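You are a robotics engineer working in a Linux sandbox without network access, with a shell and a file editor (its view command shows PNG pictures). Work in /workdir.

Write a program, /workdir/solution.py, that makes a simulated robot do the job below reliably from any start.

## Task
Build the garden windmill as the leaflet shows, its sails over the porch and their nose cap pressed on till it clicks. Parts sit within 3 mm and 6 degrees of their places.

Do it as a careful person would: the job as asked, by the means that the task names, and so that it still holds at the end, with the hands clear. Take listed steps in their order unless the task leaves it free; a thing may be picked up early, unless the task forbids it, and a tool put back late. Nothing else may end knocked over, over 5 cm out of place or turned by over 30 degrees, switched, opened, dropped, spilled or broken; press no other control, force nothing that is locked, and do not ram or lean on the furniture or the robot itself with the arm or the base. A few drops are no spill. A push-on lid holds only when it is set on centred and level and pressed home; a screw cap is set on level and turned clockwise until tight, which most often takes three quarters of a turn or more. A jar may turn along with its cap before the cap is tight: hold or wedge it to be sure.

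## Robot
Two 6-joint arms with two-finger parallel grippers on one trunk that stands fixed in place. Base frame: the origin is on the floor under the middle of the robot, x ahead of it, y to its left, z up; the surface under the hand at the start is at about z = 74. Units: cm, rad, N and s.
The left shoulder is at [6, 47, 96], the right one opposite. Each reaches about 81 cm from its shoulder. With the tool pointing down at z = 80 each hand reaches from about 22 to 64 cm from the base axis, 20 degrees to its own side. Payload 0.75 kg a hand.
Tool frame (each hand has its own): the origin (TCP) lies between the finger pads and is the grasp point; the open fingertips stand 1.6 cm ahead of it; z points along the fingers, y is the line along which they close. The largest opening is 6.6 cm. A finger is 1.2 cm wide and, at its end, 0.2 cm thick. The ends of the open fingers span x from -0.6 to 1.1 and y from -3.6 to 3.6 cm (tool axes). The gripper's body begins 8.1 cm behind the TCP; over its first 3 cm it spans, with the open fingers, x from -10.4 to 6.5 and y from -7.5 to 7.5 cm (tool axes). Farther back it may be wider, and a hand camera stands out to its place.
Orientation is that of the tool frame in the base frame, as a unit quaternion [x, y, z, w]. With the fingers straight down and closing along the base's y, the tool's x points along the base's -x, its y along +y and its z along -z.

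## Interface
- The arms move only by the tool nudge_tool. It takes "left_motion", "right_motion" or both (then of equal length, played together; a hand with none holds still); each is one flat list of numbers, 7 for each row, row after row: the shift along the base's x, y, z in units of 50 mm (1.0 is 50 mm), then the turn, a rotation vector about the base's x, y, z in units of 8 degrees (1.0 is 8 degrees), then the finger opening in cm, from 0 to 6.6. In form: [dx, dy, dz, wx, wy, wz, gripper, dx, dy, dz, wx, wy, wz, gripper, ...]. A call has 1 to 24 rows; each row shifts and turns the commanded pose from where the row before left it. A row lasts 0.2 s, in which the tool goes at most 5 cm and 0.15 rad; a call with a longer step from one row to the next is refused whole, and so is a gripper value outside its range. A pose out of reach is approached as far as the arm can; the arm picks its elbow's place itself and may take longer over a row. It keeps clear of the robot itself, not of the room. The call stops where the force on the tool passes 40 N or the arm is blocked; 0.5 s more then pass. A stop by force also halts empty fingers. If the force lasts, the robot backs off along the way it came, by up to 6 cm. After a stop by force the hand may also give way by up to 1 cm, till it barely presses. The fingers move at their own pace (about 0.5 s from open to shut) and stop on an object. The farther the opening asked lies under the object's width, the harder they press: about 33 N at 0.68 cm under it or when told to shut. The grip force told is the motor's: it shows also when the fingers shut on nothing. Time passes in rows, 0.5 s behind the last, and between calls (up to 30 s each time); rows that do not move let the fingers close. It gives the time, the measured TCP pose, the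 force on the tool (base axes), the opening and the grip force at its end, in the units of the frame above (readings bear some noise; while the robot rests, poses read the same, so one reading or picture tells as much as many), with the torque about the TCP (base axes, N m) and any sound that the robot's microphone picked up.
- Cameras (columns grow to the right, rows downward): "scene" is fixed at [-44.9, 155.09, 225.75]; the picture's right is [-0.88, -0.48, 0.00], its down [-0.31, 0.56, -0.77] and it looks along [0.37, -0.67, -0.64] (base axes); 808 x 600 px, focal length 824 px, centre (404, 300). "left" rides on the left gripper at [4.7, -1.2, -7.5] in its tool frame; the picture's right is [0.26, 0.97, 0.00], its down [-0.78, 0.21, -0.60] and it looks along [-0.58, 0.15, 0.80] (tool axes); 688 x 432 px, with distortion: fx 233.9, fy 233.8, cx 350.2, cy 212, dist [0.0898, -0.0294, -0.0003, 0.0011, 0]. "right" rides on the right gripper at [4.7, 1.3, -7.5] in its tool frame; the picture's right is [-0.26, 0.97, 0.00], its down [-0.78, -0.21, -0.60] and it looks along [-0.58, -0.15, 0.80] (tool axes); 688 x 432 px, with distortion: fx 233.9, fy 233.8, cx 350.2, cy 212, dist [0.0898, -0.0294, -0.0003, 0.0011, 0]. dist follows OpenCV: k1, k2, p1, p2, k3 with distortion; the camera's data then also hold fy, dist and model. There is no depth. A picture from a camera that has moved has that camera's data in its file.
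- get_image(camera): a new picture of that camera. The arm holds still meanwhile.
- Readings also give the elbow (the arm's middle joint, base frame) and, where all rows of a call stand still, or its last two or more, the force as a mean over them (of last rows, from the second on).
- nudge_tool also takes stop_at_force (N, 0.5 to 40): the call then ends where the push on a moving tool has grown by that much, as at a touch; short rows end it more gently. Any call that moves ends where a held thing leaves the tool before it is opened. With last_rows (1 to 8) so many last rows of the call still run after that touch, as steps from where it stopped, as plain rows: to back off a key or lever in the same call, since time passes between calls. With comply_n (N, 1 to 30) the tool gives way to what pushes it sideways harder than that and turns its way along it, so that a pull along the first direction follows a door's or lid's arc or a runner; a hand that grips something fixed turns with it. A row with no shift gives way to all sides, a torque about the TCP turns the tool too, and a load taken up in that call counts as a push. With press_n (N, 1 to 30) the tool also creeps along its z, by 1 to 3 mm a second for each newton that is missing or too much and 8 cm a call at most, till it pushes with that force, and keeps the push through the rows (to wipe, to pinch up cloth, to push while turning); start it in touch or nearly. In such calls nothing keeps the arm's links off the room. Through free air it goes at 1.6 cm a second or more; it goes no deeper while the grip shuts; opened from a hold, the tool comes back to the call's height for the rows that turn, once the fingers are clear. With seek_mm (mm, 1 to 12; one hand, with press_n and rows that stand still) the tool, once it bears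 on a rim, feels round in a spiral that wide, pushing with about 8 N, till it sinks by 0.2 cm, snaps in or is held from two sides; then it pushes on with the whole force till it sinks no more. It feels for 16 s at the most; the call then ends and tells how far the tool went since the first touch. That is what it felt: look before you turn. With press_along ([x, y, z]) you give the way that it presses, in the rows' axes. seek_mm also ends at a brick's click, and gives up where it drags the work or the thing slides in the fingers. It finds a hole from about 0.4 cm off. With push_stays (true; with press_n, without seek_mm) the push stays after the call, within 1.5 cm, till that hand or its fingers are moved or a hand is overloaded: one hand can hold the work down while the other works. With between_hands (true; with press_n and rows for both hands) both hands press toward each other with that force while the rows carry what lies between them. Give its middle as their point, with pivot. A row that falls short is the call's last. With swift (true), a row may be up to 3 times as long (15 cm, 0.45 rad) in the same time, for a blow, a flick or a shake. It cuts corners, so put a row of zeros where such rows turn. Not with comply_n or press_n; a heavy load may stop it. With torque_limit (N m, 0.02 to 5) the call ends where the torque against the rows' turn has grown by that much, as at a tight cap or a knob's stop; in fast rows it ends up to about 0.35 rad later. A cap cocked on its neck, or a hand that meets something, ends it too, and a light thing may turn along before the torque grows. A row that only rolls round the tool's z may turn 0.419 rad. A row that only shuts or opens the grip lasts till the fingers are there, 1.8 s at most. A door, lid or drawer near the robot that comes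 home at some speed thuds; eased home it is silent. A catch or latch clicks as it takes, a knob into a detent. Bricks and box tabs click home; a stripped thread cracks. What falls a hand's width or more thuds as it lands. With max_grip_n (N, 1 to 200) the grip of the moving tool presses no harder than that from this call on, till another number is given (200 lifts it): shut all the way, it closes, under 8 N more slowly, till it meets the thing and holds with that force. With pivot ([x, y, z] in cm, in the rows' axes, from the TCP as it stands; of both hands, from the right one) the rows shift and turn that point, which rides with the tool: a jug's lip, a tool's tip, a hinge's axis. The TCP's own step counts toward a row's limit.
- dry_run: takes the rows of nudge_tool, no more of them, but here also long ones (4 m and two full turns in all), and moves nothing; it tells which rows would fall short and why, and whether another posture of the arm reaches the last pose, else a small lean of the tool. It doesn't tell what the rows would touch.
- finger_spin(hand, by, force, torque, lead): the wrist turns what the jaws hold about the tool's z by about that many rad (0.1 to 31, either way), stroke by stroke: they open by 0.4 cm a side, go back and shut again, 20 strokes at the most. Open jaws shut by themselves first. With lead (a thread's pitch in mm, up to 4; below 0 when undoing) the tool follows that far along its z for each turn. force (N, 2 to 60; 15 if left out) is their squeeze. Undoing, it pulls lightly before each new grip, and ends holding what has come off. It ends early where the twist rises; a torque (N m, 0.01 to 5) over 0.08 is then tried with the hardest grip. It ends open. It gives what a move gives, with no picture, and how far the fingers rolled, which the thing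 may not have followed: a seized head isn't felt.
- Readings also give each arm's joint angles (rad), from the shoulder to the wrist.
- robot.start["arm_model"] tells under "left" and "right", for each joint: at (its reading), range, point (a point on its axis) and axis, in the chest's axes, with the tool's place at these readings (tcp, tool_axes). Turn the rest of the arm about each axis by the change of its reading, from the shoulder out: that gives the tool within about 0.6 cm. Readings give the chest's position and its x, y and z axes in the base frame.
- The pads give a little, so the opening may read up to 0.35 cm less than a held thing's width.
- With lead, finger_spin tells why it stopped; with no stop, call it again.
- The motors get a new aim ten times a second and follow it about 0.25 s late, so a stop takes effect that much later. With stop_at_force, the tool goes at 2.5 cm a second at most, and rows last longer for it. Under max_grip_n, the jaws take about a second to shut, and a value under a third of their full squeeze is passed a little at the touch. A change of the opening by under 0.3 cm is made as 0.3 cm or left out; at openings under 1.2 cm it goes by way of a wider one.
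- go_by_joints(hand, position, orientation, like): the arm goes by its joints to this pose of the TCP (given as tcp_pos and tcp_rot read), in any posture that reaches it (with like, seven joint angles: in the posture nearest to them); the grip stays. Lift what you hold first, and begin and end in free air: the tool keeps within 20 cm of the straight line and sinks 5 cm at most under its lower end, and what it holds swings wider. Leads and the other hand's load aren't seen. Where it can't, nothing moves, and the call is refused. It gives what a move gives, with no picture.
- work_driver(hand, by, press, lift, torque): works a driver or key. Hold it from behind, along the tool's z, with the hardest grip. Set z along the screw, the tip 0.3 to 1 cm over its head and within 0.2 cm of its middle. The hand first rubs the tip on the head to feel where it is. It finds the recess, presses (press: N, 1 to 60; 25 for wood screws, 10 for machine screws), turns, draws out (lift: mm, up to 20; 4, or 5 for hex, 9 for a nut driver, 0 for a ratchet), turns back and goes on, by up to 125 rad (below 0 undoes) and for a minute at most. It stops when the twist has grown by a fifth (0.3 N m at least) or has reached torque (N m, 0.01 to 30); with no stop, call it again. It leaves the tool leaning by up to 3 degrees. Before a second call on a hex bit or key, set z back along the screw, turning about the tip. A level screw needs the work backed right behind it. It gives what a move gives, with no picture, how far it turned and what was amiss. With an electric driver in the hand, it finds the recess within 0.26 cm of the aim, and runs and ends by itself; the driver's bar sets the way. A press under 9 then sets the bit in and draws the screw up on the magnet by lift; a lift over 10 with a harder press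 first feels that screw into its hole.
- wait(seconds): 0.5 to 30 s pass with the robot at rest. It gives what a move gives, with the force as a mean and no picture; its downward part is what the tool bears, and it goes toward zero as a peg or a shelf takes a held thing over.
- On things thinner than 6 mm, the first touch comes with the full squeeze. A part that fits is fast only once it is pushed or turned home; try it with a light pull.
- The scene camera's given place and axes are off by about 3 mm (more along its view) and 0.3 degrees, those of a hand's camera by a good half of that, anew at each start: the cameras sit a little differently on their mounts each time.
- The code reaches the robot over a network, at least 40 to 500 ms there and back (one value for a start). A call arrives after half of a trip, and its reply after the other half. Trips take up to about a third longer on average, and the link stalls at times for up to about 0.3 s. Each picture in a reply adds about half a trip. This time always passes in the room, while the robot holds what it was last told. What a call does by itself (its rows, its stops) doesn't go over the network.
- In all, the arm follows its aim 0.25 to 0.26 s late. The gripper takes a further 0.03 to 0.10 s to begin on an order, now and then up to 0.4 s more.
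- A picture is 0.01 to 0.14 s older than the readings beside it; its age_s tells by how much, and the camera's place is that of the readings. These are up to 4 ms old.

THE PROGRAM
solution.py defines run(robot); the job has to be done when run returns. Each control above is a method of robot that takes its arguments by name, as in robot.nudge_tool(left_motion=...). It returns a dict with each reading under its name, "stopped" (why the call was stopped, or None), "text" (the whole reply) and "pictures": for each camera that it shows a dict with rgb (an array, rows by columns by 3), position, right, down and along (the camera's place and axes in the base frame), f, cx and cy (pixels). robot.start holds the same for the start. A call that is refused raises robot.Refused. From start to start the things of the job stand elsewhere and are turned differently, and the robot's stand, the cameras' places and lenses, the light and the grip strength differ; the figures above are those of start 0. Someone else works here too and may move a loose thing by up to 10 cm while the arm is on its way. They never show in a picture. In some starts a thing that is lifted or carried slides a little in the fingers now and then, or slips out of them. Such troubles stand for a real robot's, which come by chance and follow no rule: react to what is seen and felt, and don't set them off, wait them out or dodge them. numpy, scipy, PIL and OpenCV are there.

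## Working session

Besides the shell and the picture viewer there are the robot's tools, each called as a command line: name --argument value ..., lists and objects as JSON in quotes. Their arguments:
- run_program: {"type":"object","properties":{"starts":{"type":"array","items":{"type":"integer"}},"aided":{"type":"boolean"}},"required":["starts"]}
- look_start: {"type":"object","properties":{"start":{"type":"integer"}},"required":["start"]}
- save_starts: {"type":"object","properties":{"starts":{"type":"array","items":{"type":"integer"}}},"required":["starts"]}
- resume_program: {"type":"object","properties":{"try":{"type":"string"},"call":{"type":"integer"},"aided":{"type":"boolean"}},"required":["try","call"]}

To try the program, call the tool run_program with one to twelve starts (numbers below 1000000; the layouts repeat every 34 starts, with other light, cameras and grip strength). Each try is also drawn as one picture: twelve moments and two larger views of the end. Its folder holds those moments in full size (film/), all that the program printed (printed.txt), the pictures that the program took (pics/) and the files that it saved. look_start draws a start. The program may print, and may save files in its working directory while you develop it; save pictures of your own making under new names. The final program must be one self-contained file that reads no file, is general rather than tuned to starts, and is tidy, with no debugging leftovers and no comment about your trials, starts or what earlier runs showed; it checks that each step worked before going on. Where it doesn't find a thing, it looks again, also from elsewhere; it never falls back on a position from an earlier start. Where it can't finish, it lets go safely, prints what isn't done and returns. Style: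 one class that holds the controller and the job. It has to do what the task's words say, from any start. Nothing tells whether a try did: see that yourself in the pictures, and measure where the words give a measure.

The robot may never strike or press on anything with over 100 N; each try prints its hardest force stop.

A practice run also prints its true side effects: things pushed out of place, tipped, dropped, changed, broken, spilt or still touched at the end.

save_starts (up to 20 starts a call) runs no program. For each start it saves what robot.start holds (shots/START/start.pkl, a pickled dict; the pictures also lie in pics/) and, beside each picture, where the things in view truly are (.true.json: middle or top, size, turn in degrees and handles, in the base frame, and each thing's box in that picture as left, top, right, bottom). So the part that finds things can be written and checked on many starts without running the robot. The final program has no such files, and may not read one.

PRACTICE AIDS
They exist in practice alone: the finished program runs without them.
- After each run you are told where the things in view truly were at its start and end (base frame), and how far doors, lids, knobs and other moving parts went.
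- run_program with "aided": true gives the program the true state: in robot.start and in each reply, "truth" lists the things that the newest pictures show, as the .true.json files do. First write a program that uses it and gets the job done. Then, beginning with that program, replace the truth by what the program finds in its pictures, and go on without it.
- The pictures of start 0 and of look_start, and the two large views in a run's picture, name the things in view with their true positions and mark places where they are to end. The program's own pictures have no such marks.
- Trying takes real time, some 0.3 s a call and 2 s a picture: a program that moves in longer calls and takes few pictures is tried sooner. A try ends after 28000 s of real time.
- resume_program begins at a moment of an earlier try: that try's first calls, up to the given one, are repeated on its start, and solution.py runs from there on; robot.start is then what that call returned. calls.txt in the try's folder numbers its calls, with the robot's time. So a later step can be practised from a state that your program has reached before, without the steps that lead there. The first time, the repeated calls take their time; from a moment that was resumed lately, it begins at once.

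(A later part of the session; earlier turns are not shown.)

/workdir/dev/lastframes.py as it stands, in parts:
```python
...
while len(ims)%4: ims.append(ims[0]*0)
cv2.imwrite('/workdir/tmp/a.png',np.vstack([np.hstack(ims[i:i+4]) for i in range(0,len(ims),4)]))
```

```bash
cd /workdir && sed -n 330,540p src/e_belief.py
```

```text
        part = self.parts[name]
        if upset and (part.hand or part.on) and fit and fit.quality < CLEAR:
            jump = far_fit(view, bodies, spread, upset, 2 * support(fit) + 10, self.random)
            if jump is not None:
                self.trace("jump", name, untwist(inv(upset[1]) @ jump @ upset[1]))
                part.pose = part.pose @ jump
                self.loosen(name, np.multiply(upset[0], 2), inv(jump) @ upset[1])
                return self.observe(view, name)
        if moved:
            self.trace("upset", name, moved, fit.step, support(fit))
            self.loosen(name, np.multiply(upset[0], moved), upset[1])
        if fit:
            fit.found = fit.quality > FOUND
            if fit.found:
                damping = inv(np.eye(6) + fit.information @ noise)
                self.correct(motion, damping @ fit.information, damping @ fit.pull)
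        return fit

    def look(self, hand, **upsets):
        """Takes a picture and learns from every part in it, the largest first and those that may have moved last."""
        view, ranks = self.snap(hand), {}
        for name, part in self.parts.items():
            points = apply(inv(view.pose) @ self.pose_of(name), part.model.bulk.points)
            pixels = project(view, points)
            pixels = pixels[lookup(view.whole if part.hand else view.free, pixels) > 0]
            if len(pixels) > 2 and name != "leaflet" and length(points).min() < 45:
                may_have_moved = bool(upsets.keys() & self.chain(name))
                ranks[name] = may_have_moved, name not in upsets, -length(np.ptp(pixels, axis=0))
        names = sorted(ranks, key=ranks.get)
        fits = {name: self.observe(view, name) for name in names if not ranks[name][0]}
        seen = {self.chain(name)[-1] for name, fit in fits.items() if fit and fit.found}
        missed = {self.chain(name)[-1] for name, fit in fits.items() if fit} - seen
        if len(missed) > len(seen) + 2:  # they can't all have moved
            self.trace("blind", hand, missed, seen)
            self.mistrust_arms()
            fits = {}
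        fits.update({name: self.observe(view, name, upset=upsets.get(name)) for name in names if name not in fits})
        view.fits, view.found = fits, [name for name, fit in fits.items() if fit and fit.found]
        self.count_misses(view)
        return view

    def count_misses(self, view):
        """Marks things on the table to be looked for again once three pictures in a row show nothing of them."""
        for name, fit in view.fits.items():
            part = self.parts[name]
            if fit and not (part.hand or part.seat):
                part.misses = 0 if set(self.pile(name)) & set(view.found) else part.misses + (fit.quality < 0.1)
                if part.misses >= 3 and name not in self.unsure:
                    self.unsure.append(name)

    def pin(self, motion, off, spread):
        """Learns that a twist, believed to be `off`, is in fact nil within this spread."""
        information = np.diag(np.power(spread, -2.0))
        self.correct(motion, information, -information @ off)

    @staticmethod
    def fit_noise(view, thing, pose):
        """The error that a fit keeps however many edges it has, from blur and flaws of the model."""
        sight = place_of(inv(pose) @ view.pose) - thing.middle
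        across = 0.004 + 0.1 * length(sight) / view.f
        noise = np.diag(np.repeat([across ** 2, (0.001 + 0.7 * across / thing.radius) ** 2], 3))
        noise[:3, :3] += np.outer(sight, sight) * (0.7 * across / thing.radius) ** 2
        return adjoint(move(*thing.middle)) @ noise @ adjoint(move(*thing.middle)).T

    def mark_claimed(self, views, under=()):
        """Marks what known parts account for; those named as `under` count as ground to stand on."""
        for view in views:
            view.pose = self.camera(view.hand, view.joints)
            view.unclaimed, view.ground = view.free.copy(), view.wood.copy()
            for name, part in self.parts.items():
                mask = np.ones_like(view.free) if name in under else view.unclaimed
                for corners, _ in part.model.bulk.shapes:
                    blank_out(view, mask, apply(inv(view.pose) @ self.pose_of(name), corners), 1)
                for paint in np.unique(part.model.paints, axis=0) if name in under else ():
                    like = likeness(view, view.tone[mask == 0], paint, np.float32(1))
                    view.ground[mask == 0] = np.maximum(view.ground[mask == 0], like)

    def on_table(self, points, margin=0.5):
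        return (np.abs(apply(inv(self.table), points)) < TABLE_HALF - margin)[..., :2].all(-1)

    def judge(self, found, thing, rest=np.eye(4), slack=1.5):
        """Fits a thing to the pictures near a pose that its colours suggest; gives the merit of that find."""
        root = adjoint(inv(rest)) * (0.3, 0.3, 0.15, 0.01, 0.01, 0.02 + 0.2 / thing.radius) * slack
        fits = [fit_body(view, self.scene(view, thing, found.pose), root @ root.T, self.random)
                for view in found.views]
        found.fits, found.rest = [fit for fit in fits if fit], rest
        counts = np.array([len(fit.weights) for fit in found.fits])
        quality = counts @ [fit.quality for fit in found.fits] / (20 + counts.sum())
        found.merit = quality + 0.5 * found.score * counts.any()
        self.trace("cand", thing.key, place_of(found.pose), yaw_of(found.pose) / DEG, found.score, found.merit, found.pose[Z, Z])
        return found.merit

    def locate(self, views, thing, allowed, rests=(np.eye(4),), slack=1.5):
        """The best place on the table for a thing by colours and edges, or None if there is no good one."""
        best = None
        for rest in rests:
            for rank, found in enumerate(search(views, thing, rest, self.random, allowed)):
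                if rank >= (4 if best and best.merit > SURE else 10):
                    break
                if found.score > 0.01 and self.judge(found, thing, rest, slack) > (best.merit if best else 0.27):
                    best = found
        if best:
            step = max(best.fits, key=lambda fit: fit.quality * fit.weights.sum()).step
            best.pose = standing(stance_of(best.pose @ twist(step) @ inv(best.rest))) @ best.rest
        return best

    def locate_fallen(self, views, thing, last, home):
        """The best pose for a thing that has fallen from `last`: home in its seat, or on other things."""
        chart, finds = relief(self.obstacles(), place_of(last)), []
        bodies = [(part.model, part.pose) for part in self.parts.values()]
        for view in views:
            view.ground, view.unclaimed = as_expected(view, bodies), view.free
        guesses = [search_fallen(views, thing, last, chart, self.random) for _ in range(5)] + [home, last] * 2
        for pose in [*guesses, *tumbled(thing, np.repeat(guesses, 6, axis=0), chart, 0.35, self.random)]:
            spread = np.diag(np.square(JOLT))
            for view in self.random.permutation(views):
                fit = fit_body(view, self.scene(view, thing, pose), spread, self.random)
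                if fit and fit.quality > FOUND:
                    pose, spread = pose @ twist(fit.step), inv(inv(spread) + 0.002 * fit.information)
            score = np.mean([match(view, templates(thing), pose[None]) for view in views])
            found = Bag(pose=pose, views=views, score=score)
            if score > 0.01 and sunk_in(chart, thing, pose) < 0.9 and self.judge(found, thing, slack=0.5) > SURE:
                finds.append(found)
        return max(finds, key=lambda found: sum(map(support, found.fits)), default=None)

    def learn_from(self, views, names):
        """Learns from pictures of a round that the arms have just ended."""
        for view in views:
            self.recall(view)
            for name in names:
                self.observe(view, name)
        for view in views:
            self.recall(self.arms[view.hand].view)

    def face_right_way(self, views, name):
        """Turns the belief about a nearly symmetric part the way the colours say, and notes if they leave doubt."""
        turns = LOOKALIKES[name]
        ways, misses = spin(Z, np.arange(turns) * 2 * np.pi / (turns * MODELS[name].turns)), 0
        for view in views:
            view.pose = self.camera(view.hand, view.joints)
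            (thing, pose), *others = self.scene_of(view, name)
            misses += mismatches(view, [[(thing, pose @ way)] + others for way in ways], apply(pose, thing.corners))
        self.relabel(name, ways[misses.argmin()])
        self.reversible[name] = np.diff(np.sort(misses))[0] < 45 * turns
        self.trace("facing", name, misses - misses.min())

    def relabel(self, name, turn):
        """Gives a part new axes, as where a turn leaves it the same."""
        self.parts[name].pose = self.parts[name].pose @ turn
        self.tie(name, 0, adjoint(inv(turn)) @ np.eye(len(self.doubt))[self.slots[name]])

    def anchor_cameras(self, views):
        """Finds the foot with each hand's camera, which sets the arms' geometry roughly right."""
        self.mark_claimed(views)
        sightings = []
        for hand in HANDS:
            finds = [self.locate([view], MODELS["foot"], ahead, slack=3) for view in views if view.hand == hand]
            found = max(filter(None, finds), key=lambda found: found.merit * len(found.fits[0].weights) ** 0.3)
            sightings.append((found.views[0], inv(found.views[0].pose) @ found.pose))
        pose = sightings[0][0].pose @ sightings[0][1]
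        for _ in range(2):
            self.doubt_arms()
            self.enter("foot", standing(stance_of(pose)), GLIMPSE)
            for view, seen in sightings:
                self.recall(view)
                quarters = round((yaw_of(pose) - yaw_of(view.pose @ seen)) / (np.pi / 2))
                self.observe(view, "foot", seen @ spin(Z, quarters * np.pi / 2))
            self.learn_from(views, ["foot"])
            pose = self.pose_of("foot")
        self.mark_claimed(views)
        self.table = find_table(views)

    def discover(self, views, name, allowed, fallen=False):
        """Looks for a thing in the pictures and enters it anew, with whatever sits on it."""
        seats = {other: seat for other, seat in HOLDERS.items() if seat.on == name}
        known = dict(self.parts)
        if name in known:
            seats = {other: known[other].seat for other in self.pile(name)[1:] if self.chain(other)[-1] == name}
        self.parts = {other: part for other, part in known.items() if other not in (name, *seats)}
        self.mark_claimed(views, under=SAILS if name in ("finial", "nose") else ())
        thing = laden(name, seats)
        found = self.locate(views, thing, allowed, [np.eye(4), *TOPPLED.get(name, [])], 6 if name == "leaflet" else 1.5)
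        perched = fallen and self.locate_fallen(views, thing, known[name].pose, self.seat_pose(SEATS[name]))
        self.parts = known
        if perched and found:
            apart = place_of(perched.pose - found.pose)
            perched = apart[Z] > 0.3 and (length(apart) < 2 or perched.merit > found.merit + 0.1) and perched
        if perched:
            found = perched
            self.enter(name, found.pose, np.multiply(JOLT, 0.4))
        elif found:
            self.set_down(name, found.pose, 3 if name == "leaflet" else 0.3)
            outline = apply(found.pose, thing.bulk.points)
            if fallen and gaps(outline[None], np.zeros(len(outline)), self.obstacles(self.pile(name))) < 0.1:
                self.loosen(name, np.repeat([0.3, 0.4 / thing.radius], 3), move(*thing.middle))  # it may be propped up
            if name in LOOKALIKES and not seats:
                self.face_right_way(found.views, name)
        if found:
            for other, seat in seats.items():
                self.seat(other, seat)
            self.learn_from(found.views, [name, *seats])
        return found

    def trace(self, *what):
        pass
```

```bash
cd /workdir && awk '$2>780 && $2<900' runs/065_start313/calls.txt | awk '{printf "%s:%s:%s ", $1,$2,substr($4,1,3)}'; echo; ls runs/065_start313/pics | grep png | sort -n | awk -F_ '$1>590 && $1<680' | tr '\n' ' '; ls runs/065_start313/pics | sort -n | tail -3
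```

```text
595:781.2:nud 596:782.1:go_ 597:783.0:go_ 598:783.1:get 599:784.2:go_ 600:785.0:go_ 601:785.8:go_ 602:786.6:go_ 603:787.5:go_ 604:787.5:get 605:788.7:go_ 606:789.7:nud 607:791.5:nud 608:792.5:nud 609:792.6:get 610:798.2:nud 611:801.4:nud 612:801.6:get 613:802.6:nud 614:804.2:nud 615:805.1:go_ 616:805.2:get 617:806.8:nud 618:808.8:nud 619:808.9:get 620:814.5:nud 621:818.2:nud 622:819.0:go_ 623:820.0:nud 624:821.8:nud 625:822.8:nud 626:828.4:nud 627:830.0:nud 628:830.8:go_ 629:835.0:nud 630:835.1:get 631:840.6:nud 632:843.6:nud 633:843.7:get 634:849.0:nud 635:849.1:get 636:857.2:nud 637:857.4:get 638:860.4:nud 639:860.5:get 640:862.2:nud 641:862.3:get 642:864.1:nud 643:864.1:get 644:866.1:nud 645:866.2:get 646:867.9:nud 647:868.0:get 648:870.5:nud 649:870.6:get 650:873.0:nud 651:873.1:get 652:875.0:nud 653:875.1:get 654:877.0:nud 655:877.1:get 656:879.0:nud 657:879.1:get 658:881.0:nud 659:881.1:get 660:883.8:nud 661:888.1:nud 662:888.2:get 663:893.7:nud 664:896.7:nud 665:896.8:get 
592_left.png 595_left.png 598_left.png 600_right.png 601_left.png 606_right.png 607_left.png 610_right.png 611_left.png 617_right.png 618_left.png 623_left.png 624_right.png 628_left.png 632_left.png 635_left.png 639_left.png 643_left.png 649_left.png 654_left.png 657_right.png 661_right.png 664_right.png 676_left.png 679_left.png 1033_left.png
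1035_right.json
1035_right.png
```

```bash
cd /workdir && sed -n 1,330p src/h_job.py
```

```text
    # ------------------------------------------------------------ finding parts

    def survey(self):
        """Pictures of the whole table from both hands; after the first time, from other places."""
        views, again = [], bool(self.parts or self.failures)
        for x, y, heading, pitch in OUTLOOKS + self.random.uniform((-5, 0, -25, -8), (0, 4, 25, 0)) * again:
            for hand, side in zip(HANDS, (1, -1)):
                tools = upright(x, side * y, np.array([106, 115]), side * heading * DEG) @ spin(Y, np.pi - pitch * DEG)
                postures = solve_joints(inv(SHOULDERS[hand]) @ tools)
                room = self.clearance(hand, postures, hand_balls(WIDEST), self.obstacles())
                usable = (joint_room(postures) > 0) & (room > 2)
                if usable.any():
                    self.travel(hand, postures[usable.argmax()])
                    views.append(self.snap(hand))
        return views

    def take_stock(self):
        """Finds the table and every thing on it, with a closer look at those that are in doubt."""
        views = self.survey()
        self.anchor_cameras(views)
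        for name in SEARCH_ORDER:
            found = self.discover(views, name, self.on_table)
            if name != "leaflet" and (not found or found.merit < SURE):
                self.unsure.append(name)
        self.learn_from(views, [name for name in self.parts if name != "leaflet"])
        for name in self.parts.keys() & LOOKALIKES:
            self.face_right_way(views, name)
        self.unsure = [name for name in self.unsure if name not in self.parts or not self.search_near(name)]

    def search_near(self, name):
        """Looks for a part afresh round the place where it should be; one that was aloft may lie on other things."""
        x, y, z = place_of(self.pose_of(name))
        views = [self.snap(hand) for hand in self.go_around(np.array([x, y, max(z - 5, TABLE)]))]

        def near(points):
            return self.on_table(points) & (length(points[..., :2] - (x, y)) < 25)

        return self.discover(views, name, near, self.aloft(name))

    def nearer_hand(self, point):
        """The hand nearer to a point, after the other one has made room."""
        hand = HANDS[int(point[Y] < 0)]
        self.park(OTHER[hand])
        return hand

    def go_around(self, point, axis=UP, distance=28):
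        """Yields a hand whose camera looks at a place nearly along an axis, each time from another side."""
        hand = self.nearer_hand(point)
        postures = self.viewpoints(hand, point, distance)
        cameras = self.camera(hand, postures)
        sights = unit(place_of(cameras) - point)
        merits = np.abs(sights @ axis) * (sights[:, Z] > 0.4)
        for _ in range(min(3, len(postures))):
            best = merits.argmax()
            self.travel(hand, postures[best])
            yield hand
            turned, aside = length(cameras[:, :3, X] - cameras[best, :3, X]), length(sights - sights[best])
            merits = np.min([merits, 0.6 * turned, 0.5 + 0.7 * aside], axis=0)

    def make_out_front(self, name):
        """Looks at the ends of a nearly symmetric part till it is clear which way it faces."""
        pose, views = self.pose_of(name), []
        for hand in self.go_around(apply(pose, [MODELS[name].middle])[0], pose[:3, Y], 15 + MODELS[name].radius):
            view = self.look(hand, **self.upset_of(name))
            if name in view.found:
                views.append(view)
                self.face_right_way(views, name)
                if not self.reversible[name]:
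                    return
        self.reversible[name] = False
        if not views:
            self.unsure.append(name)

    def review(self, name):
        """Looks at a part from several sides; gives whether it is still there, and notes if it has left its seat."""
        point, eyes, score = apply(self.pose_of(name), [MODELS[name].middle])[0], [], 0
        hand, loose = self.nearer_hand(point), name in FITTINGS + ["deck"] and self.mounted(name)
        while len(eyes) < 3 and abs(score) < 2 and (posture := self.vantage(hand, point, [name], eyes)) is not None:
            self.travel(hand, posture)
            view = self.look(hand, **self.upset_of(name), **({name: (JOLT, np.eye(4))} if loose else {}))
            eyes.append(place_of(view.pose))
            score += 1 if name in view.found else -1
        self.trace("review", name, score)
        if loose and score > 0 and not self.sits(name, SEATS[name]):
            self.parts[name].seat = None
        self.reviewed = name if score > 0 else None
        return score > 0

    def find(self, name):
        """Looks for a part where it should be, then round that place, then all over the table."""
        if name in self.parts:
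            dropped = self.aloft(name) and not self.parts[name].on
            if not dropped and self.review(name):
                return
            base = self.chain(name)[-1]
            name = base if base != name and not self.review(base) else name
            self.unsure += [other for other in self.pile(name)[1:] if not self.parts[other].seat]
            if self.search_near(name):
                return
        if not self.discover(self.survey(), name, self.on_table):
            raise RuntimeError(f"the {name} is nowhere to be seen")

    # ------------------------------------------------------------ handling parts

    def holds(self, hand):
        """Whether the jaws still have their part where they took it, and not by a thinner end."""
        arm = self.arms[hand]
        return arm.load and arm.width > 0.9 * arm.gauge - 0.05

    def check_load(self, hand, **upsets):
        """Sees how the part lies in the fingers now, also through the other hand's camera if that stands by.

        Gives the parts that were seen well. A hand's own camera sees a flat part edge on, which tells little.
        """
        arm, seen = self.arms[hand], set()
        if not self.holds(hand):
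            raise RuntimeError(f"the {arm.load} has left the hand")
        self.loosen(arm.load, (0.01, 0.003, 0.01, 0.003 / arm.grip.width, 0.005, 0.001), inv(self.hold(hand)) @ PAD)
        for eye in (OTHER[hand], hand):
            if eye == hand and arm.grip.width < 0.6:
                seen |= set(self.look(eye, **upsets).found) - {arm.load}
            elif not self.arms[eye].parked:
                seen |= set(self.look(eye, **upsets, **{arm.load: (SLIP, inv(self.hold(hand)) @ PAD)}).found)
        return seen

    def base_tips(self, hand, seat):
        """Looks at the held part and its seat; gives whether the base has tipped, or may have."""
        hinged = {} if seat.hinge is None else {seat.on: (TIP, seat.hinge)}
        seen = self.check_load(hand, **hinged)
        return any(base not in seen or length(self.off_seat(base, SEATS[base])[3:5]) > 0.04 for base in hinged)

    def reach_for(self, name, hand, grip):
        """Brings the open jaws round a part, looking at it on the way."""
        arm, upsets, lag = self.arms[hand], self.upset_of(name), np.zeros(3)
        self.travel(hand, self.posture(hand, drawn_back(self.pose_of(name) @ grip.pose, UP, STAND_OFF)))
        for base, (spread, axes) in upsets.items():
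            self.loosen(base, np.multiply(spread, 0.1), axes)
        if not {self.reviewed, *self.look(hand, **upsets).found} & set(self.chain(name)):
            raise RuntimeError(f"the {name} is not where it was")
        arm.grip, self.reviewed = grip, None
        self.set_jaws(hand, grip.opening)
        self.glide(hand, drawn_back(self.pose_of(name) @ grip.pose, UP, 1.0))
        for allowed in (0.3, 0.5):
            due = self.pose_of(name) @ grip.pose
            self.edge_to(hand, self.posture(hand, shifted(due, np.clip(0.6 * lag, -0.4, 0.4))))
            lag = place_of((due - self.tool(hand)) @ PAD)
            self.look(hand)
            self.trace("at grip", untwist(inv(self.pose_of(name) @ grip.pose @ PAD) @ self.tool(hand) @ PAD))
            if length(place_of((self.pose_of(name) @ grip.pose - self.tool(hand)) @ PAD)) < allowed:
                return
        raise RuntimeError(f"the jaws did not get round the {name}")

    def relax(self, hand):
        """Takes the strain off an arm where it stands."""
        self.arms[hand].push[:] = 0
        self.set_aim(hand, self.aims(hand, self.arms[hand].joints, 0))

    def shut(self, name, hand):
        """Shuts the jaws and checks by their opening that they have met the part."""
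        arm = self.arms[hand]
        self.set_jaws(hand, 0)
        if not -0.35 < arm.width - arm.grip.width < 0.2 + 3 * abs(arm.grip.skew):
            raise RuntimeError(f"the jaws missed the {name}")
        arm.gauge = min(arm.width, arm.grip.width)

    def take(self, name, hand, grip):
        """Grips a part, which the jaws centre and square up between them."""
        arm, part = self.arms[hand], self.parts[name]
        self.reach_for(name, hand, grip)
        arm.origin, arm.tries = spot_at(part.pose), 3
        if part.seat:
            arm.origin = changed(part.seat, pose=inv(self.pose_of(part.on)) @ part.pose)
        self.shut(name, hand)
        base = part.on
        self.pass_to(name, hand)
        if base in FIXTURES + SAILS:
            self.loosen(base, (0.1, 0.1, 0.005, 0.001, 0.001, 0.015))
        if grip.skew:
            part.pose = part.pose @ spin(Z, grip.skew - np.copysign(cocking(grip, arm.width), grip.skew))
            self.loosen(name, JOLT)
            return self.check_load(hand)
        pad = grip.pose @ PAD
        self.loosen(name, (0.03, 0.2, 0.03, 0.05, 0.01, 0.05), pad)
        motion = np.zeros((6, len(self.doubt)))
        motion[:, self.slots[name]] = adjoint(inv(pad))
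        motion[:, self.slots[hand, "mount"]] = adjoint(inv(part.pose @ pad))
        self.pin(motion, untwist(inv(PAD) @ self.hold(hand) @ pad), (9, 0.04, 9, 0.005 + 0.03 / grip.width, 9, 0.008))

    def over_seat(self, hand, seat, offset):
        """The tool's pose that holds its part so far off a seat, in the axes of its entry."""
        return shifted(self.seat_pose(seat), self.entry(seat)[:3, :3] @ offset) @ inv(self.hold(hand))

    def watch(self, hand, seat):
        """Brings the other hand's camera to a new place from which it sees the held part meet its seat."""
        name, eye = self.arms[hand].load, OTHER[hand]
        posture = self.vantage(eye, place_of(self.entry(seat)), [name, seat.on or name],
                               [] if self.arms[eye].parked else [place_of(self.camera(eye))],
                               place_of(self.seat_pose(seat) - self.pose_of(name)))
        if posture is not None:
            self.travel(eye, posture)
            seen = self.check_load(hand)
            if seat.on and not seen & set(self.pile(self.chain(seat.on)[-1])):
                self.unsure.append(seat.on)
                raise RuntimeError(f"the {seat.on} is not where it was")

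    def hover(self, hand, seat, spot, trim):
        """Holds the part still at a spot off the seat, and learns by how much the aim has to be trimmed for that.

        Gives whether the base has stayed at rest.
        """
        name = self.arms[hand].load
        for _ in range(4):
            if spot[Z] > seat.rim:
                self.poise(hand, self.over_seat(hand, seat, spot + trim), 0.5 * self.entry(seat)[:3, Z])
            else:
                self.edge_to(hand, self.posture(hand, self.over_seat(hand, seat, spot + trim)))
            trim -= 0.5 * np.clip(self.off_seat(name, seat)[:3] - spot, -0.3, 0.3) * (spot[Z] > seat.rim)
            if self.base_tips(hand, seat):
                self.trace("tips", self.off_seat(name, seat))
                return False
            off = self.off_seat(name, seat)
            self.trace("hover", spot, off, trim)
            if (np.abs(off - np.r_[spot, 0, 0, 0]) < np.add(seat.play, (0.03, 0.03, 0.13, 0.02, 0.02, 0.01))).all():
                break
        return True

    def lower(self, hand, seat, spot, trim):
        """Feels toward the seat in short steps, which press only lightly, till the part stops or its base gives way."""
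        name, start, stalls, gives = self.arms[hand].load, self.entry(seat), 0, False
        off = self.off_seat(name, seat)
        while stalls < 2 and off[Z] > seat.short + 0.04 and not gives:
            aside = spot[:2] + np.clip(off[:2] - spot[:2], -0.25, 0.25) * (off[Z] < min(seat.rim, 1.2) - 0.25)
            depth = max(off[Z] - (0.25 if seat.yields else 0.35), seat.short - 0.1) - 0.15 * stalls
            self.edge_to(hand, self.posture(hand, self.over_seat(hand, seat, np.r_[aside, depth] + trim)))
            if seat.yields and self.off_seat(name, seat)[Z] < seat.rim - 0.1:
                self.allow_lean(seat)
                gives = self.base_tips(hand, seat) or place_of(inv(start) @ self.entry(seat))[Z] < -0.25
            before, off = off, self.off_seat(name, seat)
            stalls = stalls + 1 if before[Z] - off[Z] < 0.1 else 0
            self.trace("lower", off, place_of(inv(start) @ self.entry(seat)))
        if not seat.yields:
            self.check_load(hand)

    def hold_serves(self, hand, seat):
        """Whether the hand can take its part into a seat as it lies in the fingers now."""
        arm = self.arms[hand]
        posture = self.joints_for(hand, self.over_seat(hand, seat, np.zeros(3))[None])
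        room = self.clearance(hand, posture, hand_balls(arm.width), self.obstacles([arm.load]), True)
        return joint_room(posture) > -0.08 and room > -0.3

    def insert(self, hand, seat):
        """Offers the held part to its seat, each time where the opening most likely is, till it is in."""
        name, trim = self.arms[hand].load, np.zeros(3)
        height = min(self.off_seat(name, seat)[Z] + 0.3, seat.rim + 0.25)
        guesses = self.random.normal(size=(500, 2)) * self.random.choice([0.05, 0.1, 0.16], (500, 1))
        guesses[0] = 0
        weights = np.ones(len(guesses))
        for attempt in range(14):
            if seat.on and attempt in (2, 6, 10):
                if height > seat.rim:
                    self.glide(hand, self.over_seat(hand, seat, np.r_[0.25 * seat.start[:2], seat.rim + 1]))
                self.watch(hand, seat)
            if seat is not self.arms[hand].origin and not self.hold_serves(hand, seat):
                raise RuntimeError(f"the {name} has slid too far in the fingers")
            chances = fits_in(guesses[:, None] - guesses, 0.03) @ weights
            spot = np.r_[guesses[chances.argmax() if attempt > 2 else 0], height]
            clear = self.hover(hand, seat, spot, trim)
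            if clear:
                self.lower(hand, seat, spot, trim)
            off = self.off_seat(name, seat)
            if off[Z] < seat.enough:
                return
            weights *= 1 - 0.8 * fits_in(guesses - off[:2], 0.02)
            height = min(off[Z] + 0.4, seat.rim + (0.25 if clear else 1))
            self.settle()
            self.edge_to(hand, self.posture(hand, self.over_seat(hand, seat, np.r_[off[:2], height] + trim)), True)
        self.mistrust_arms()
        self.unsure.append(seat.on or name)
        raise RuntimeError(f"the {name} does not go in")

    def squeeze(self, hand, give):
        """Pushes the hands together along the shaft, ever harder, till the nose clicks or they have gone `give`."""
        other, along = OTHER[hand], -self.entry(SEATS["nose"])[:3, Z]
        homes, trims = {side: self.tool(side) for side in HANDS}, dict.fromkeys(HANDS, 0)
        force, felt, rise = 0.0, 0.0, 2.0
        for turn in range(60):
            gone = {side: place_of(self.tool(side) - homes[side]) for side in HANDS}
            sunk = (gone[hand] - gone[other]) @ along
            self.trace("press", force, sunk, gone[hand] @ self.pose_of("roof")[:3, :3], gone[other] @ self.pose_of("roof")[:3, :3], felt)
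            if self.snapped or turn > 35 or felt > 34 or sunk > give:
                rise = -6.0
            if rise < 0 and force == 0:
                break
            steady = max(length(gone[other]), length(gone[hand] - sunk * along)) < 0.3
            force, aims = max(0.0, force + rise * (steady or rise < 0)), {}
            for side, sign in ((hand, 1), (other, -1)):
                self.arms[side].push[:3] = sign * force * along
                due = self.posture(side, shifted(homes[side], along * sunk * (sign > 0)))
                miss = due - self.arms[side].joints
                trims[side] += 0.5 * (miss - np.clip(miss, -0.002, 0.002))
                aims[side] = [self.aims(side, due, 0) + trims[side]]
            reply = self.drive(**aims)
            felt = max(length(reply[f"{side}_wrist_force"]) for side in HANDS)

    def point_at_nose(self, hand):
        """Leaves the nose on its pin and brings the shut fingertips up to its dome."""
        arm, seat = self.arms[hand], SEATS["nose"]
        grip, out = arm.grip, self.entry(seat)[:3, Z]
        self.let_go(hand, out)
        self.seat("nose", changed(seat, pose=seat.pose @ move(z=0.15), play=(0.05, 0.05, 0.1, 0.04, 0.04, 0.02)))
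        self.allow_lean(seat)
        self.look(hand)
        arm.grip = grip
        self.set_jaws(hand, 0)
        tool = self.tool(hand)
        tips = tool @ PAD @ move(np.clip(-3 * out @ tool[:3, X], -0.45, 0.45), 0, 0.3)
        tool = shifted(tool, place_of(self.pose_of("nose") @ move(z=MODELS["nose"].high[Z]) - tips))
        self.glide(hand, shifted(tool, 0.7 * out))
        self.edge_to(hand, self.posture(hand, tool))
        self.trace("dome", untwist(inv(tool) @ self.tool(hand)), self.off_seat("nose", seat))

    def press_home(self, hand):
        """Presses the nose on till it clicks, while the other hand holds the cap against it.

        If it slides in the jaws before it clicks, the fingertips push it the rest of the way.
        """
        other, plan = OTHER[hand], self.backing(self.pose_of("roof"), self.obstacles())[HANDS.index(hand)]
        if not plan:
            raise RuntimeError("no hand can hold the cap")
```

```bash
cd /workdir && sed -n 330,645p src/h_job.py
```

```text
            raise RuntimeError("no hand can hold the cap")
        self.reach_for("roof", other, plan.grip)
        self.shut("roof", other)
        self.squeeze(hand, 0.5)
        if not self.snapped:
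            self.point_at_nose(hand)
            self.squeeze(hand, 1.0)
        self.let_go(other, UP)

    def let_go(self, hand, out):
        """Opens the jaws and draws them back, as nearly by this direction as the arm's reach allows."""
        arm = self.arms[hand]
        if arm.load:
            self.pass_to(arm.load, None)
        self.relax(hand)
        self.set_jaws(hand, arm.grip.opening)
        arm.grip, tool = None, self.tool(hand)
        self.back_off(hand, [drawn_back(tool, way, share * STAND_OFF) for share in (1, 0.5) for way in (out, UP)])
        self.open_wide(hand)

    def confirm(self, hand, name, seat):
        """Sees whether a part that has been let go sits in its seat."""
        self.settle()
        spread = np.add(seat.play, (0.07, 0.07, 0.12, 0.02, 0.02, 0.02))
        self.enter(name, self.seat_pose(seat), spread, seat.on, seat.lead)
        seen = [other for eye in (hand, OTHER[hand]) if not self.arms[eye].parked
                for other in self.look(eye, **{name: (JOLT, seat.lead)} if eye == hand else {}).found]
        self.trace("left", name, name in seen, self.off_seat(name, seat))
        if seat.hinge is not None and seat.on not in seen:
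            self.unsure.insert(0, seat.on)
        if not (name in seen and self.sits(name, seat) or self.review(name) and self.sits(name, seat)):
            raise RuntimeError(f"the {name} does not sit right")
        self.parts[name].seat = seat if seat.on else None

    def lean(self, name, seat):
        """How far a railing's top stands off the middle of its slot."""
        off = self.off_seat(name, seat)
        return off[Y] - off[3] * MODELS[name].high[Z]

    def sits(self, name, seat):
        """Whether a part lies in its seat. A railing must not lean in its slot; the sails share the shaft's play."""
        off, slack = self.off_seat(name, seat), 2 if name in SAILS else 1
        if seat is SEATS["nose"]:
            return self.snapped
        if seat.hinge is not None and abs(self.lean(name, seat)) > 0.18:
            return False
        turn = off[3:5] if name == "finial" else off[3:]
        return not seat.on or length(off[:3] * (0.5, 0.5, 1)) < 0.25 * slack and length(turn) < 5 * DEG * slack

    def deliver(self, hand, seat):
        """Takes the held part into a seat and leaves it there."""
        name = self.arms[hand].load
        if not self.entered(name, seat):
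            out = self.entry(SEATS[name])[:3, Z] if self.entered(name, SEATS[name]) else UP
            lifts = max(LIFT, self.arms[hand].origin.rim + 2.7), LIFT, LIFT / 2
            self.back_off(hand, [shifted(self.tool(hand), lift * out) for lift in lifts], 0.7)
            self.park(OTHER[hand])
            self.check_load(hand)
            self.trace("held", self.arms[hand].width, untwist(inv(PAD) @ self.hold(hand) @ self.arms[hand].grip.pose @ PAD))
            self.travel(hand, self.posture(hand, self.over_seat(hand, seat, seat.start)), 2.5)
            if not {name, seat.on or name} <= self.check_load(hand) or seat.on == "shaft":
                self.watch(hand, seat)
            self.glide(hand, self.over_seat(hand, seat, np.r_[0.25 * seat.start[:2], seat.rim + 1]))
        self.insert(hand, seat)
        self.arms[hand].tries = 0
        if seat is SEATS["nose"] and not self.snapped:
            self.press_home(hand)
        self.let_go(hand, self.entry(seat)[:3, Z])
        self.confirm(hand, name, seat)

    def carry(self, name, stations, limit=np.inf):
        """Takes a part on the first leg of a way through these stations; gives whether there is such a way."""
        for skew in np.array([0] if stations[0].seats[0].on else [0, 12, -12, 22, -22, 32, -32]) * DEG:
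            plan = self.choose(self.source(name, skew), *stations, limit=limit)
            if plan:
                grip, seat = plan.grip, stations[0].seats[plan.end]
                self.trace("plan", name, "to", seat.on, "skew", skew, plan.hand, plan.cost, grip.width, grip.pose[Z, X])
                if skew:
                    grip = Bag(pose=spin(Z, skew) @ grip.pose, width=grip.width, skew=skew, opening=WIDEST)
                self.park(OTHER[plan.hand])
                if not self.entered(name, seat):
                    self.relabel(name, MODELS[name].likes[plan.start])
                self.unsure.append(name)
                self.take(name, plan.hand, grip)
                self.deliver(plan.hand, seat)
                self.unsure.remove(name)
                return True
        return False

    def set_aside(self, name, way):
        """Takes a part, and first what lies on it, off the foot's way; best to where it is within easy reach later."""
        for top in self.pile(name)[::-1]:
            goal, spots = self.prospect(top, way[-1], 0.5), self.free_spots(top, way)
            spots.obstacles += goal.mill
            if not (self.carry(top, [spots, goal]) or self.carry(top, [spots, spots, goal])
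                    or self.carry(top, [self.free_spots(top, way)])):
                raise RuntimeError(f"no hand can take the {top} away")

    def turn_over(self, name):
        """Stands a fallen railing up or tips face-down sails onto their back; if need be, first moves them clear."""
        ends = self.free_spots(name, rest=ON_EDGE) if name in SAILS else self.free_spots(name)
        relays = [] if self.choose(self.source(name), ends) else [self.free_spots(name, rest=TOPPLED[name][0])]
        self.unsure.append(name)
        if not self.carry(name, relays + [ends]):
            raise RuntimeError(f"no hand can turn the {name} over")

    def straighten(self, name):
        """Pushes a railing that leans in its slot upright with the shut fingertips; gives whether a hand can.

        After a failure it tries from another side, and dips deeper.
        """
        seat, failures = SEATS[name], self.failures.count(name)
        side = seat.pose @ spin(Z, np.pi * (self.lean(name, seat) < 0))
        station = self.station("rail", (self.pose_of("deck") @ side)[None], obstacles=self.obstacles([name]))
        station.table += self.random.random(station.table.shape) * 0.5 * failures
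        plan = self.choose(station, station)
        if not plan:
            return False
        self.trace("prod", name, self.lean(name, seat), plan.hand, plan.cost, plan.grip.pose[:3, Z], plan.grip.pose[:3, Y])
        self.park(OTHER[plan.hand])
        self.unsure.append(name)
        self.reach_for("deck", plan.hand, changed(plan.grip, pose=side @ plan.grip.pose))
        slot, dip = self.pose_of("deck") @ side, 0.1 * (1 + failures % 3)
        self.poise(plan.hand, slot @ move(0, -PROD, -dip) @ plan.grip.pose, slot[:3, :3] @ (0, 0.6, dip))
        self.edge_to(plan.hand, self.posture(plan.hand, slot @ plan.grip.pose), True)
        self.let_go(plan.hand, UP)
        self.confirm(plan.hand, name, seat)
        self.unsure.remove(name)
        return True

    def advance(self, name):
        """Takes a part to its seat or, where no grip allows that, to a place from which one does."""
        for top in self.pile(name)[1:]:
            if not self.parts[top].seat:
                self.set_aside(top, [self.pose_of("foot")])
        if name in SAILS + RAILINGS and self.pose_of(name)[Z, Z] < TOPPLED[name][0][Z, Z] + 0.5:
            return self.turn_over(name)
        if name == "nose":  # it pushes the sails home before it
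            self.settle()
        goal = self.goal(name, [SEATS[name]])
        for side, plan in enumerate(self.backing(self.pose_of("roof"), self.obstacles()) if name == "nose" else ()):
            goal.table[side] += plan.cost if plan else np.inf
        tries = (self.carry(name, [self.free_spots(name) for _ in range(relays)] + [goal], limit)
                 for limit in (HANDY, np.inf) for relays in range(3))
        leans = name in RAILINGS and self.entered(name, SEATS[name]) and self.off_seat(name, SEATS[name])[Z] < 0.2
        if not (leans and self.mounted("large") and self.straighten(name) or any(tries)):
            self.unsure += [SEATS[name].on, name]
            raise RuntimeError(f"no hand can take the {name} to its place")
        if not self.steps_left():
            self.shaken = STEPS
        elif name in RAILINGS and all(map(self.mounted, RAILINGS)):  # one may have jumped when the deck rocked
            self.shaken = self.shaken or RAILINGS

    def slide_foot(self, there):
        """Drags the foot by its peg toward a stance, as far as one grip allows. It is too heavy to lift."""
        way = drag_way(stance_of(self.pose_of("foot")), there)
        station = self.station("foot", standing(way))
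        while True:
            counts = np.isfinite(station.table).cumprod(1).sum(1)
            costs = np.where(np.isfinite(station.table), station.table, 0).max(1) - counts
            side, number = divmod(costs.argmin(), costs.shape[1])
            if counts[side, number] < 2:
                raise RuntimeError("no hand can slide the foot")
            if all(self.has_room(station, side, k, number) for k in range(counts[side, number])):
                break
        hand, grip = HANDS[side], station.thing.grips[number]
        self.park(OTHER[hand])
        self.unsure.append("foot")
        self.reach_for("foot", hand, grip)
        self.shut("foot", hand)
        self.trace("slide", way[0], there, counts[side, number], hand, grip.pose[Z, X])
        for step, tool in zip(np.diff(way, axis=0), station.tools[1:counts[side, number], number]):
            self.arms[hand].push[[0, 1, 5]] = DRAG * unit(step * SCRAPE) * SCRAPE
            held = inv(self.tool(hand)) @ self.pose_of("foot")
            self.glide(hand, tool, 1.2)
            self.relax(hand)
            self.enter("foot", standing(stance_of(self.tool(hand) @ held)), np.multiply(NUDGE, 0.4))
            if "foot" not in self.look(hand, **self.upset_of("foot")).found:
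                raise RuntimeError("the foot has not followed the hand")
            slip = untwist(inv(self.pose_of("foot") @ grip.pose @ PAD) @ self.tool(hand) @ PAD)
            self.trace("slid", step, step[:2] @ tool[:2, :2], stance_of(self.pose_of("foot")), slip, self.arms[hand].width)
            if length(slip * (1, 1, 1, 3, 3, 3)) > 0.65:
                break
        self.let_go(hand, UP)
        self.unsure.remove("foot")

    def true_up(self):
        """Moves the cap back over the foot's middle, from where the pushing has left it in the play of the joints."""
        plans = self.backing(self.pose_of("roof"), self.obstacles())
        plan = min(filter(None, plans), key=lambda plan: plan.cost, default=None)
        if not plan:
            return
        hand, eye = plan.hand, OTHER[plan.hand]
        self.park(eye)
        self.reach_for("roof", hand, plan.grip)
        self.shut("roof", hand)
        posture = self.vantage(eye, place_of(self.pose_of("small")), ["foot", "floor", "red"])
        if posture is not None:
            self.travel(eye, posture)
        for _ in range(4):
            self.settle()
            seen = {name for side in HANDS for name in self.look(side).found}
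            foot = self.pose_of("foot")
            cap, hub = inv(foot) @ self.pose_of("floor"), place_of(inv(self.pose_of("floor")) @ self.pose_of("red"))
            lean = upright(*place_of(cap)[:2], 0, yaw_of(cap) + np.clip(-hub[X] / hub[Y], -0.7 * DEG, 0.7 * DEG))
            self.trace("lean", place_of(cap), hub, yaw_of(cap) / DEG)
            if length(apply(lean, [0 * hub, hub]) - [0 * hub, hub]).max() < 0.1 or not seen & {"floor", *SAILS}:
                break
            self.edge_to(hand, self.posture(hand, foot @ inv(foot @ lean) @ self.tool(hand)), True)
        self.let_go(hand, UP)

    def place_foot(self):
        """Slides the foot to where the hands can reach all seats, after clearing its way."""
        for slack in (1.2, 1.2, 0.6, 0.3):
            site = self.site()
            self.trace("site", stance_of(self.pose_of("foot")), site.legs, site.blockers, site.cost)
            if not site.legs:
                break
            for name in sorted(site.blockers, key=lambda name: len(self.pile(name))):
                self.set_aside(name, site.way[::3])
            for leg in np.repeat(site.legs, 10, axis=0):
                if length(stance_change(stance_of(self.pose_of("foot")), leg) * SCRAPE) > slack:
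                    self.slide_foot(leg)
        self.sited = True

    # ------------------------------------------------------------ the whole job

    def free_hands(self):
        """Puts back what the hands hold and takes them away from whatever they touch."""
        for hand, arm in sorted(self.arms.items(), key=lambda item: bool(item[1].load)):
            if self.holds(hand) and arm.tries:
                arm.tries -= 1
                self.deliver(hand, arm.origin)
            elif arm.grip:
                self.let_go(hand, -self.tool(hand)[:3, Z])

    def inspect(self, names):
        """Looks these parts of the mill over from both sides, and marks each for a closer look that isn't seen well."""
        names, fits, self.shaken = [name for name in names if self.mounted(name) and name not in SHELTERED], [], []
        railings = [name for name in names if name in RAILINGS]
        for name in railings:
            self.loosen(name, TIP)
        for hand in HANDS:
            self.park(OTHER[hand])
            posture = self.vantage(hand, place_of(self.seat_pose(SEATS["deck"])), set(names) & set(FITTINGS))
            if posture is not None:
                self.travel(hand, posture)
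                fits += [(name, fit) for name, fit in self.look(hand).fits.items() if fit]
        seen = {name for name, fit in fits if fit.found and (name not in railings or self.sits(name, SEATS[name]))}
        seen -= {name for name, fit in fits if name in railings and len(fit.weights) > 50 and fit.quality < 0.33}
        self.trace("unseen", [name for name in names if name not in seen])
        self.unsure += [name for name in names if name not in seen]

    def steps_left(self):
        """What is still to be mounted, in the leaflet's order; the railings farthest from the rack come first."""
        left = [name for name in STEPS if not self.mounted(name)]
        if left and left[0] in RAILINGS:
            rack = place_of(self.pose_of("rack"))
            left.sort(key=lambda name: -length(place_of(self.seat_pose(SEATS[name])) - rack) if name in RAILINGS else 0)
        return left

    def build(self):
        """Works through the steps; after trouble it frees the hands, finds the parts again and goes on."""
        step = "survey"
        while self.failures.count(step) < PATIENCE:
            try:
                self.free_hands()
                if self.table is None:
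                    self.take_stock()
                elif self.unsure:
                    self.find(self.unsure[0])
                    self.unsure.pop(0)
                elif any(self.reversible.values()):
                    self.make_out_front(max(self.reversible, key=self.reversible.get))
                elif not self.sited:
                    step = "foot"
                    self.place_foot()
                elif self.shaken:
                    self.inspect(self.shaken)
                elif self.snapped and not self.mounted("nose"):
                    self.seat("nose", SEATS["nose"])
                elif self.snapped and not self.trued:
                    self.trued = True
                    self.true_up()
                elif self.steps_left():
                    step = self.steps_left()[0]
                    self.advance(step)
                else:
                    break
            except Exception as trouble:
                print(f"Trouble with the {step}: {trouble}.")
                self.failures.append(step)
        self.leave()

    def leave(self):
        """Lets go, takes the hands clear and tells how far the job has got."""
        for _ in range(6):
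            try:
                self.free_hands()
                for hand in HANDS:
                    self.park(hand)
                break
            except Exception as trouble:
                print(f"Trouble in taking the hands clear: {trouble}.")
        left = [name for name in STEPS if not self.mounted(name) or name in self.unsure]
        if left:
            print(f"Not done, or not seen in place: {', '.join(left)}.")
        else:
            print("The windmill is built and its nose cap has clicked.")


def run(robot):
    Windmill(robot).build()
```

```bash
cd /workdir && ls runs/065_start313/pics | grep png | sort -n | awk -F_ '$1>670 && $1<740' | tr '\n' ' '; cat runs/065_start313/pics/664_right.json; cat dev/dropstat.py | head -30
```

```text
676_left.png 679_left.png 681_left.png 683_left.png 685_right.png 687_left.png 689_right.png 692_left.png 694_right.png 696_left.png 698_right.png 700_left.png 702_right.png 704_left.png 706_right.png 709_left.png 712_left.png 714_left.png 716_left.png 719_right.png 721_left.png 723_right.png 725_left.png 727_right.png 729_left.png 731_right.png 733_left.png 735_right.png 737_left.png 739_right.png {"position": [35.91, -54.94, 89.02], "right": [0.7275, 0.6608, -0.1845], "down": [0.6733, -0.7394, 0.0067], "along": [-0.1319, -0.1291, -0.9828], "f": 233.9, "cx": 350.2, "cy": 212.0, "fy": 233.8, "dist": [0.0898, -0.0294, -0.0003, 0.0011, 0], "model": "radial", "age_s": 0.055}import glob,re,collections,sys
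out=collections.defaultdict(list); n=0
for f in sorted(glob.glob('/workdir/runs/0[3-9]*/log.txt')):
    r=f.split('/')[-2]
    if int(r[:3])<37 or int(r[:3]) in (39,42,43,44,47,48,49): continue
    t=open(f).read(); n+=1; ok='is built' in t; part=None; held=0
    for l in t.split('\n'):
        m=re.match(r'(\d+) plan (\D+?)( \d)? to (\w+)',l)
        if m: part=m.group(2); held=0
        if ' held ' in l and 'left the tool' not in l: held=1
        m=re.match(r'(\d+) NOTE stopped in row (\d+).*held thing left',l)
        if m: out[part].append('%s:%s%s%s'%(r.replace('_start','_'),m.group(1),'(air)' if held else '','' if ok else ' FAIL'))
print(n,'runs')
for k,v in out.items(): print(k,len(v),'at lift',sum('air' not in x for x in v),[x for x in v if 'air' in x or 'FAIL' in x])
```

```bash
cd /workdir && cmp solution.py tmp/final064.py && echo same; ls runs/065_start313/pics 2>/dev/null | grep png | sort -n | awk -F_ '$1>740' | tr '\n' ' '; python dev/dropstat.py
```

```text
same
742_left.png 745_left.png 747_left.png 750_left.png 752_right.png 754_left.png 756_right.png 758_left.png 760_right.png 762_left.png 764_right.png 766_left.png 768_right.png 770_left.png 772_right.png 775_left.png 778_left.png 780_left.png 783_left.png 785_right.png 787_left.png 789_right.png 791_left.png 793_right.png 795_left.png 797_right.png 799_left.png 801_right.png 803_left.png 805_right.png 808_left.png 811_left.png 813_left.png 815_left.png 818_right.png 820_left.png 822_right.png 824_left.png 826_right.png 828_left.png 830_right.png 832_left.png 834_right.png 836_left.png 838_right.png 841_left.png 844_left.png 846_left.png 848_left.png 850_right.png 852_left.png 854_right.png 857_left.png 859_right.png 861_left.png 863_right.png 865_left.png 867_right.png 869_left.png 871_right.png 874_left.png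 877_left.png 879_left.png 881_left.png 883_right.png 885_left.png 887_right.png 889_left.png 891_right.png 893_left.png 895_right.png 898_left.png 900_right.png 902_left.png 904_right.png 907_left.png 910_left.png 912_left.png 914_left.png 916_right.png 918_left.png 920_right.png 922_left.png 924_right.png 926_left.png 928_right.png 930_left.png 932_right.png 934_left.png 936_right.png 940_left.png 943_left.png 945_left.png 947_left.png 949_right.png 951_left.png 953_right.png 955_left.png 957_right.png 959_left.png 961_right.png 963_left.png 965_right.png 967_left.png 969_right.png 972_left.png 975_left.png 977_left.png 980_left.png 982_right.png 984_left.png 986_right.png 988_left.png 990_right.png 992_left.png 994_right.png 996_left.png 998_right.png 1000_left.png 1002_right.png 1005_left.png 1008_left.png 1010_left.png 1012_left.png 1014_right.png 1016_left.png 1018_right.png 1020_left.png 1022_right.png 1024_left.png 1026_right.png 1028_left.png 1031_right.png 1033_left.png 1035_right.png 230 runs
floor 13 at lift 2 ['037_49:82(air)', '038_60:796(air)', '038_61:718(air)', '038_66:753(air)', '050_149:47(air)', '051_160:790(air)', '053_186:833(air)', '055_207:85(air)', '055_216:84(air)', '055_216:787(air)', '062_277:785(air) FAIL']
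deck 11 at lift 1 ['037_49:143(air)', '037_49:171(air)', '045_100:256(air)', '051_160:314(air)', '052_180:286(air) FAIL', '054_198:327(air)', '054_203:162(air)', '058_231:195(air) FAIL', '060_250:277(air)', '061_262:278(air)']
nose 4 at lift 0 ['037_51:97(air)', '037_54:122(air)', '037_54:149(air)', '037_58:156(air)']
finial 1 at lift 0 ['037_52:87(air)']
roof 5 at lift 4 ['037_55:165(air)', '062_273:824 FAIL']
medium 2 at lift 2 []
red 6 at lift 0 ['037_58:204(air)', '046_121:827(air) FAIL', '052_179:937(air)', '053_189:896(air)', '055_206:918(air) FAIL', '061_264:926(air) FAIL']
large 3 at lift 0 ['041_91:591(air)', '050_156:596(air)', '055_208:641(air)']
small 8 at lift 7 ['045_120:629(air)']
cream 2 at lift 1 ['052_179:845(air)']
railing 1 at lift 0 ['058_231:266(air) FAIL']
```

```bash
cd /workdir && cat > dev/pics.py <<'E'
"""pics.py DIR cols scale numbers... : montage of a try's own pictures"""
import sys,glob,cv2,numpy as np
d,cols,sc=sys.argv[1],int(sys.argv[2]),float(sys.argv[3]); ims=[]
for n in sys.argv[4:]:
    f=glob.glob('/workdir/runs/%s/pics/%03d_*.png'%(d,int(n)))[0]
    im=cv2.resize(cv2.imread(f),None,fx=sc,fy=sc,interpolation=cv2.INTER_AREA if sc<1 else cv2.INTER_CUBIC)
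    cv2.putText(im,f.split('/')[-1][:-4],(3,16),0,.6,(0,255,0),2); ims.append(im)
while len(ims)%cols: ims.append(ims[0]*0)
cv2.imwrite('/workdir/tmp/a.png',np.vstack([np.hstack(ims[i:i+cols]) for i in range(0,len(ims),cols)]))
E
python dev/pics.py 065_start313 3 0.8 661 664 676 679 681 683 685 687 689
```

```text
(no output)
```

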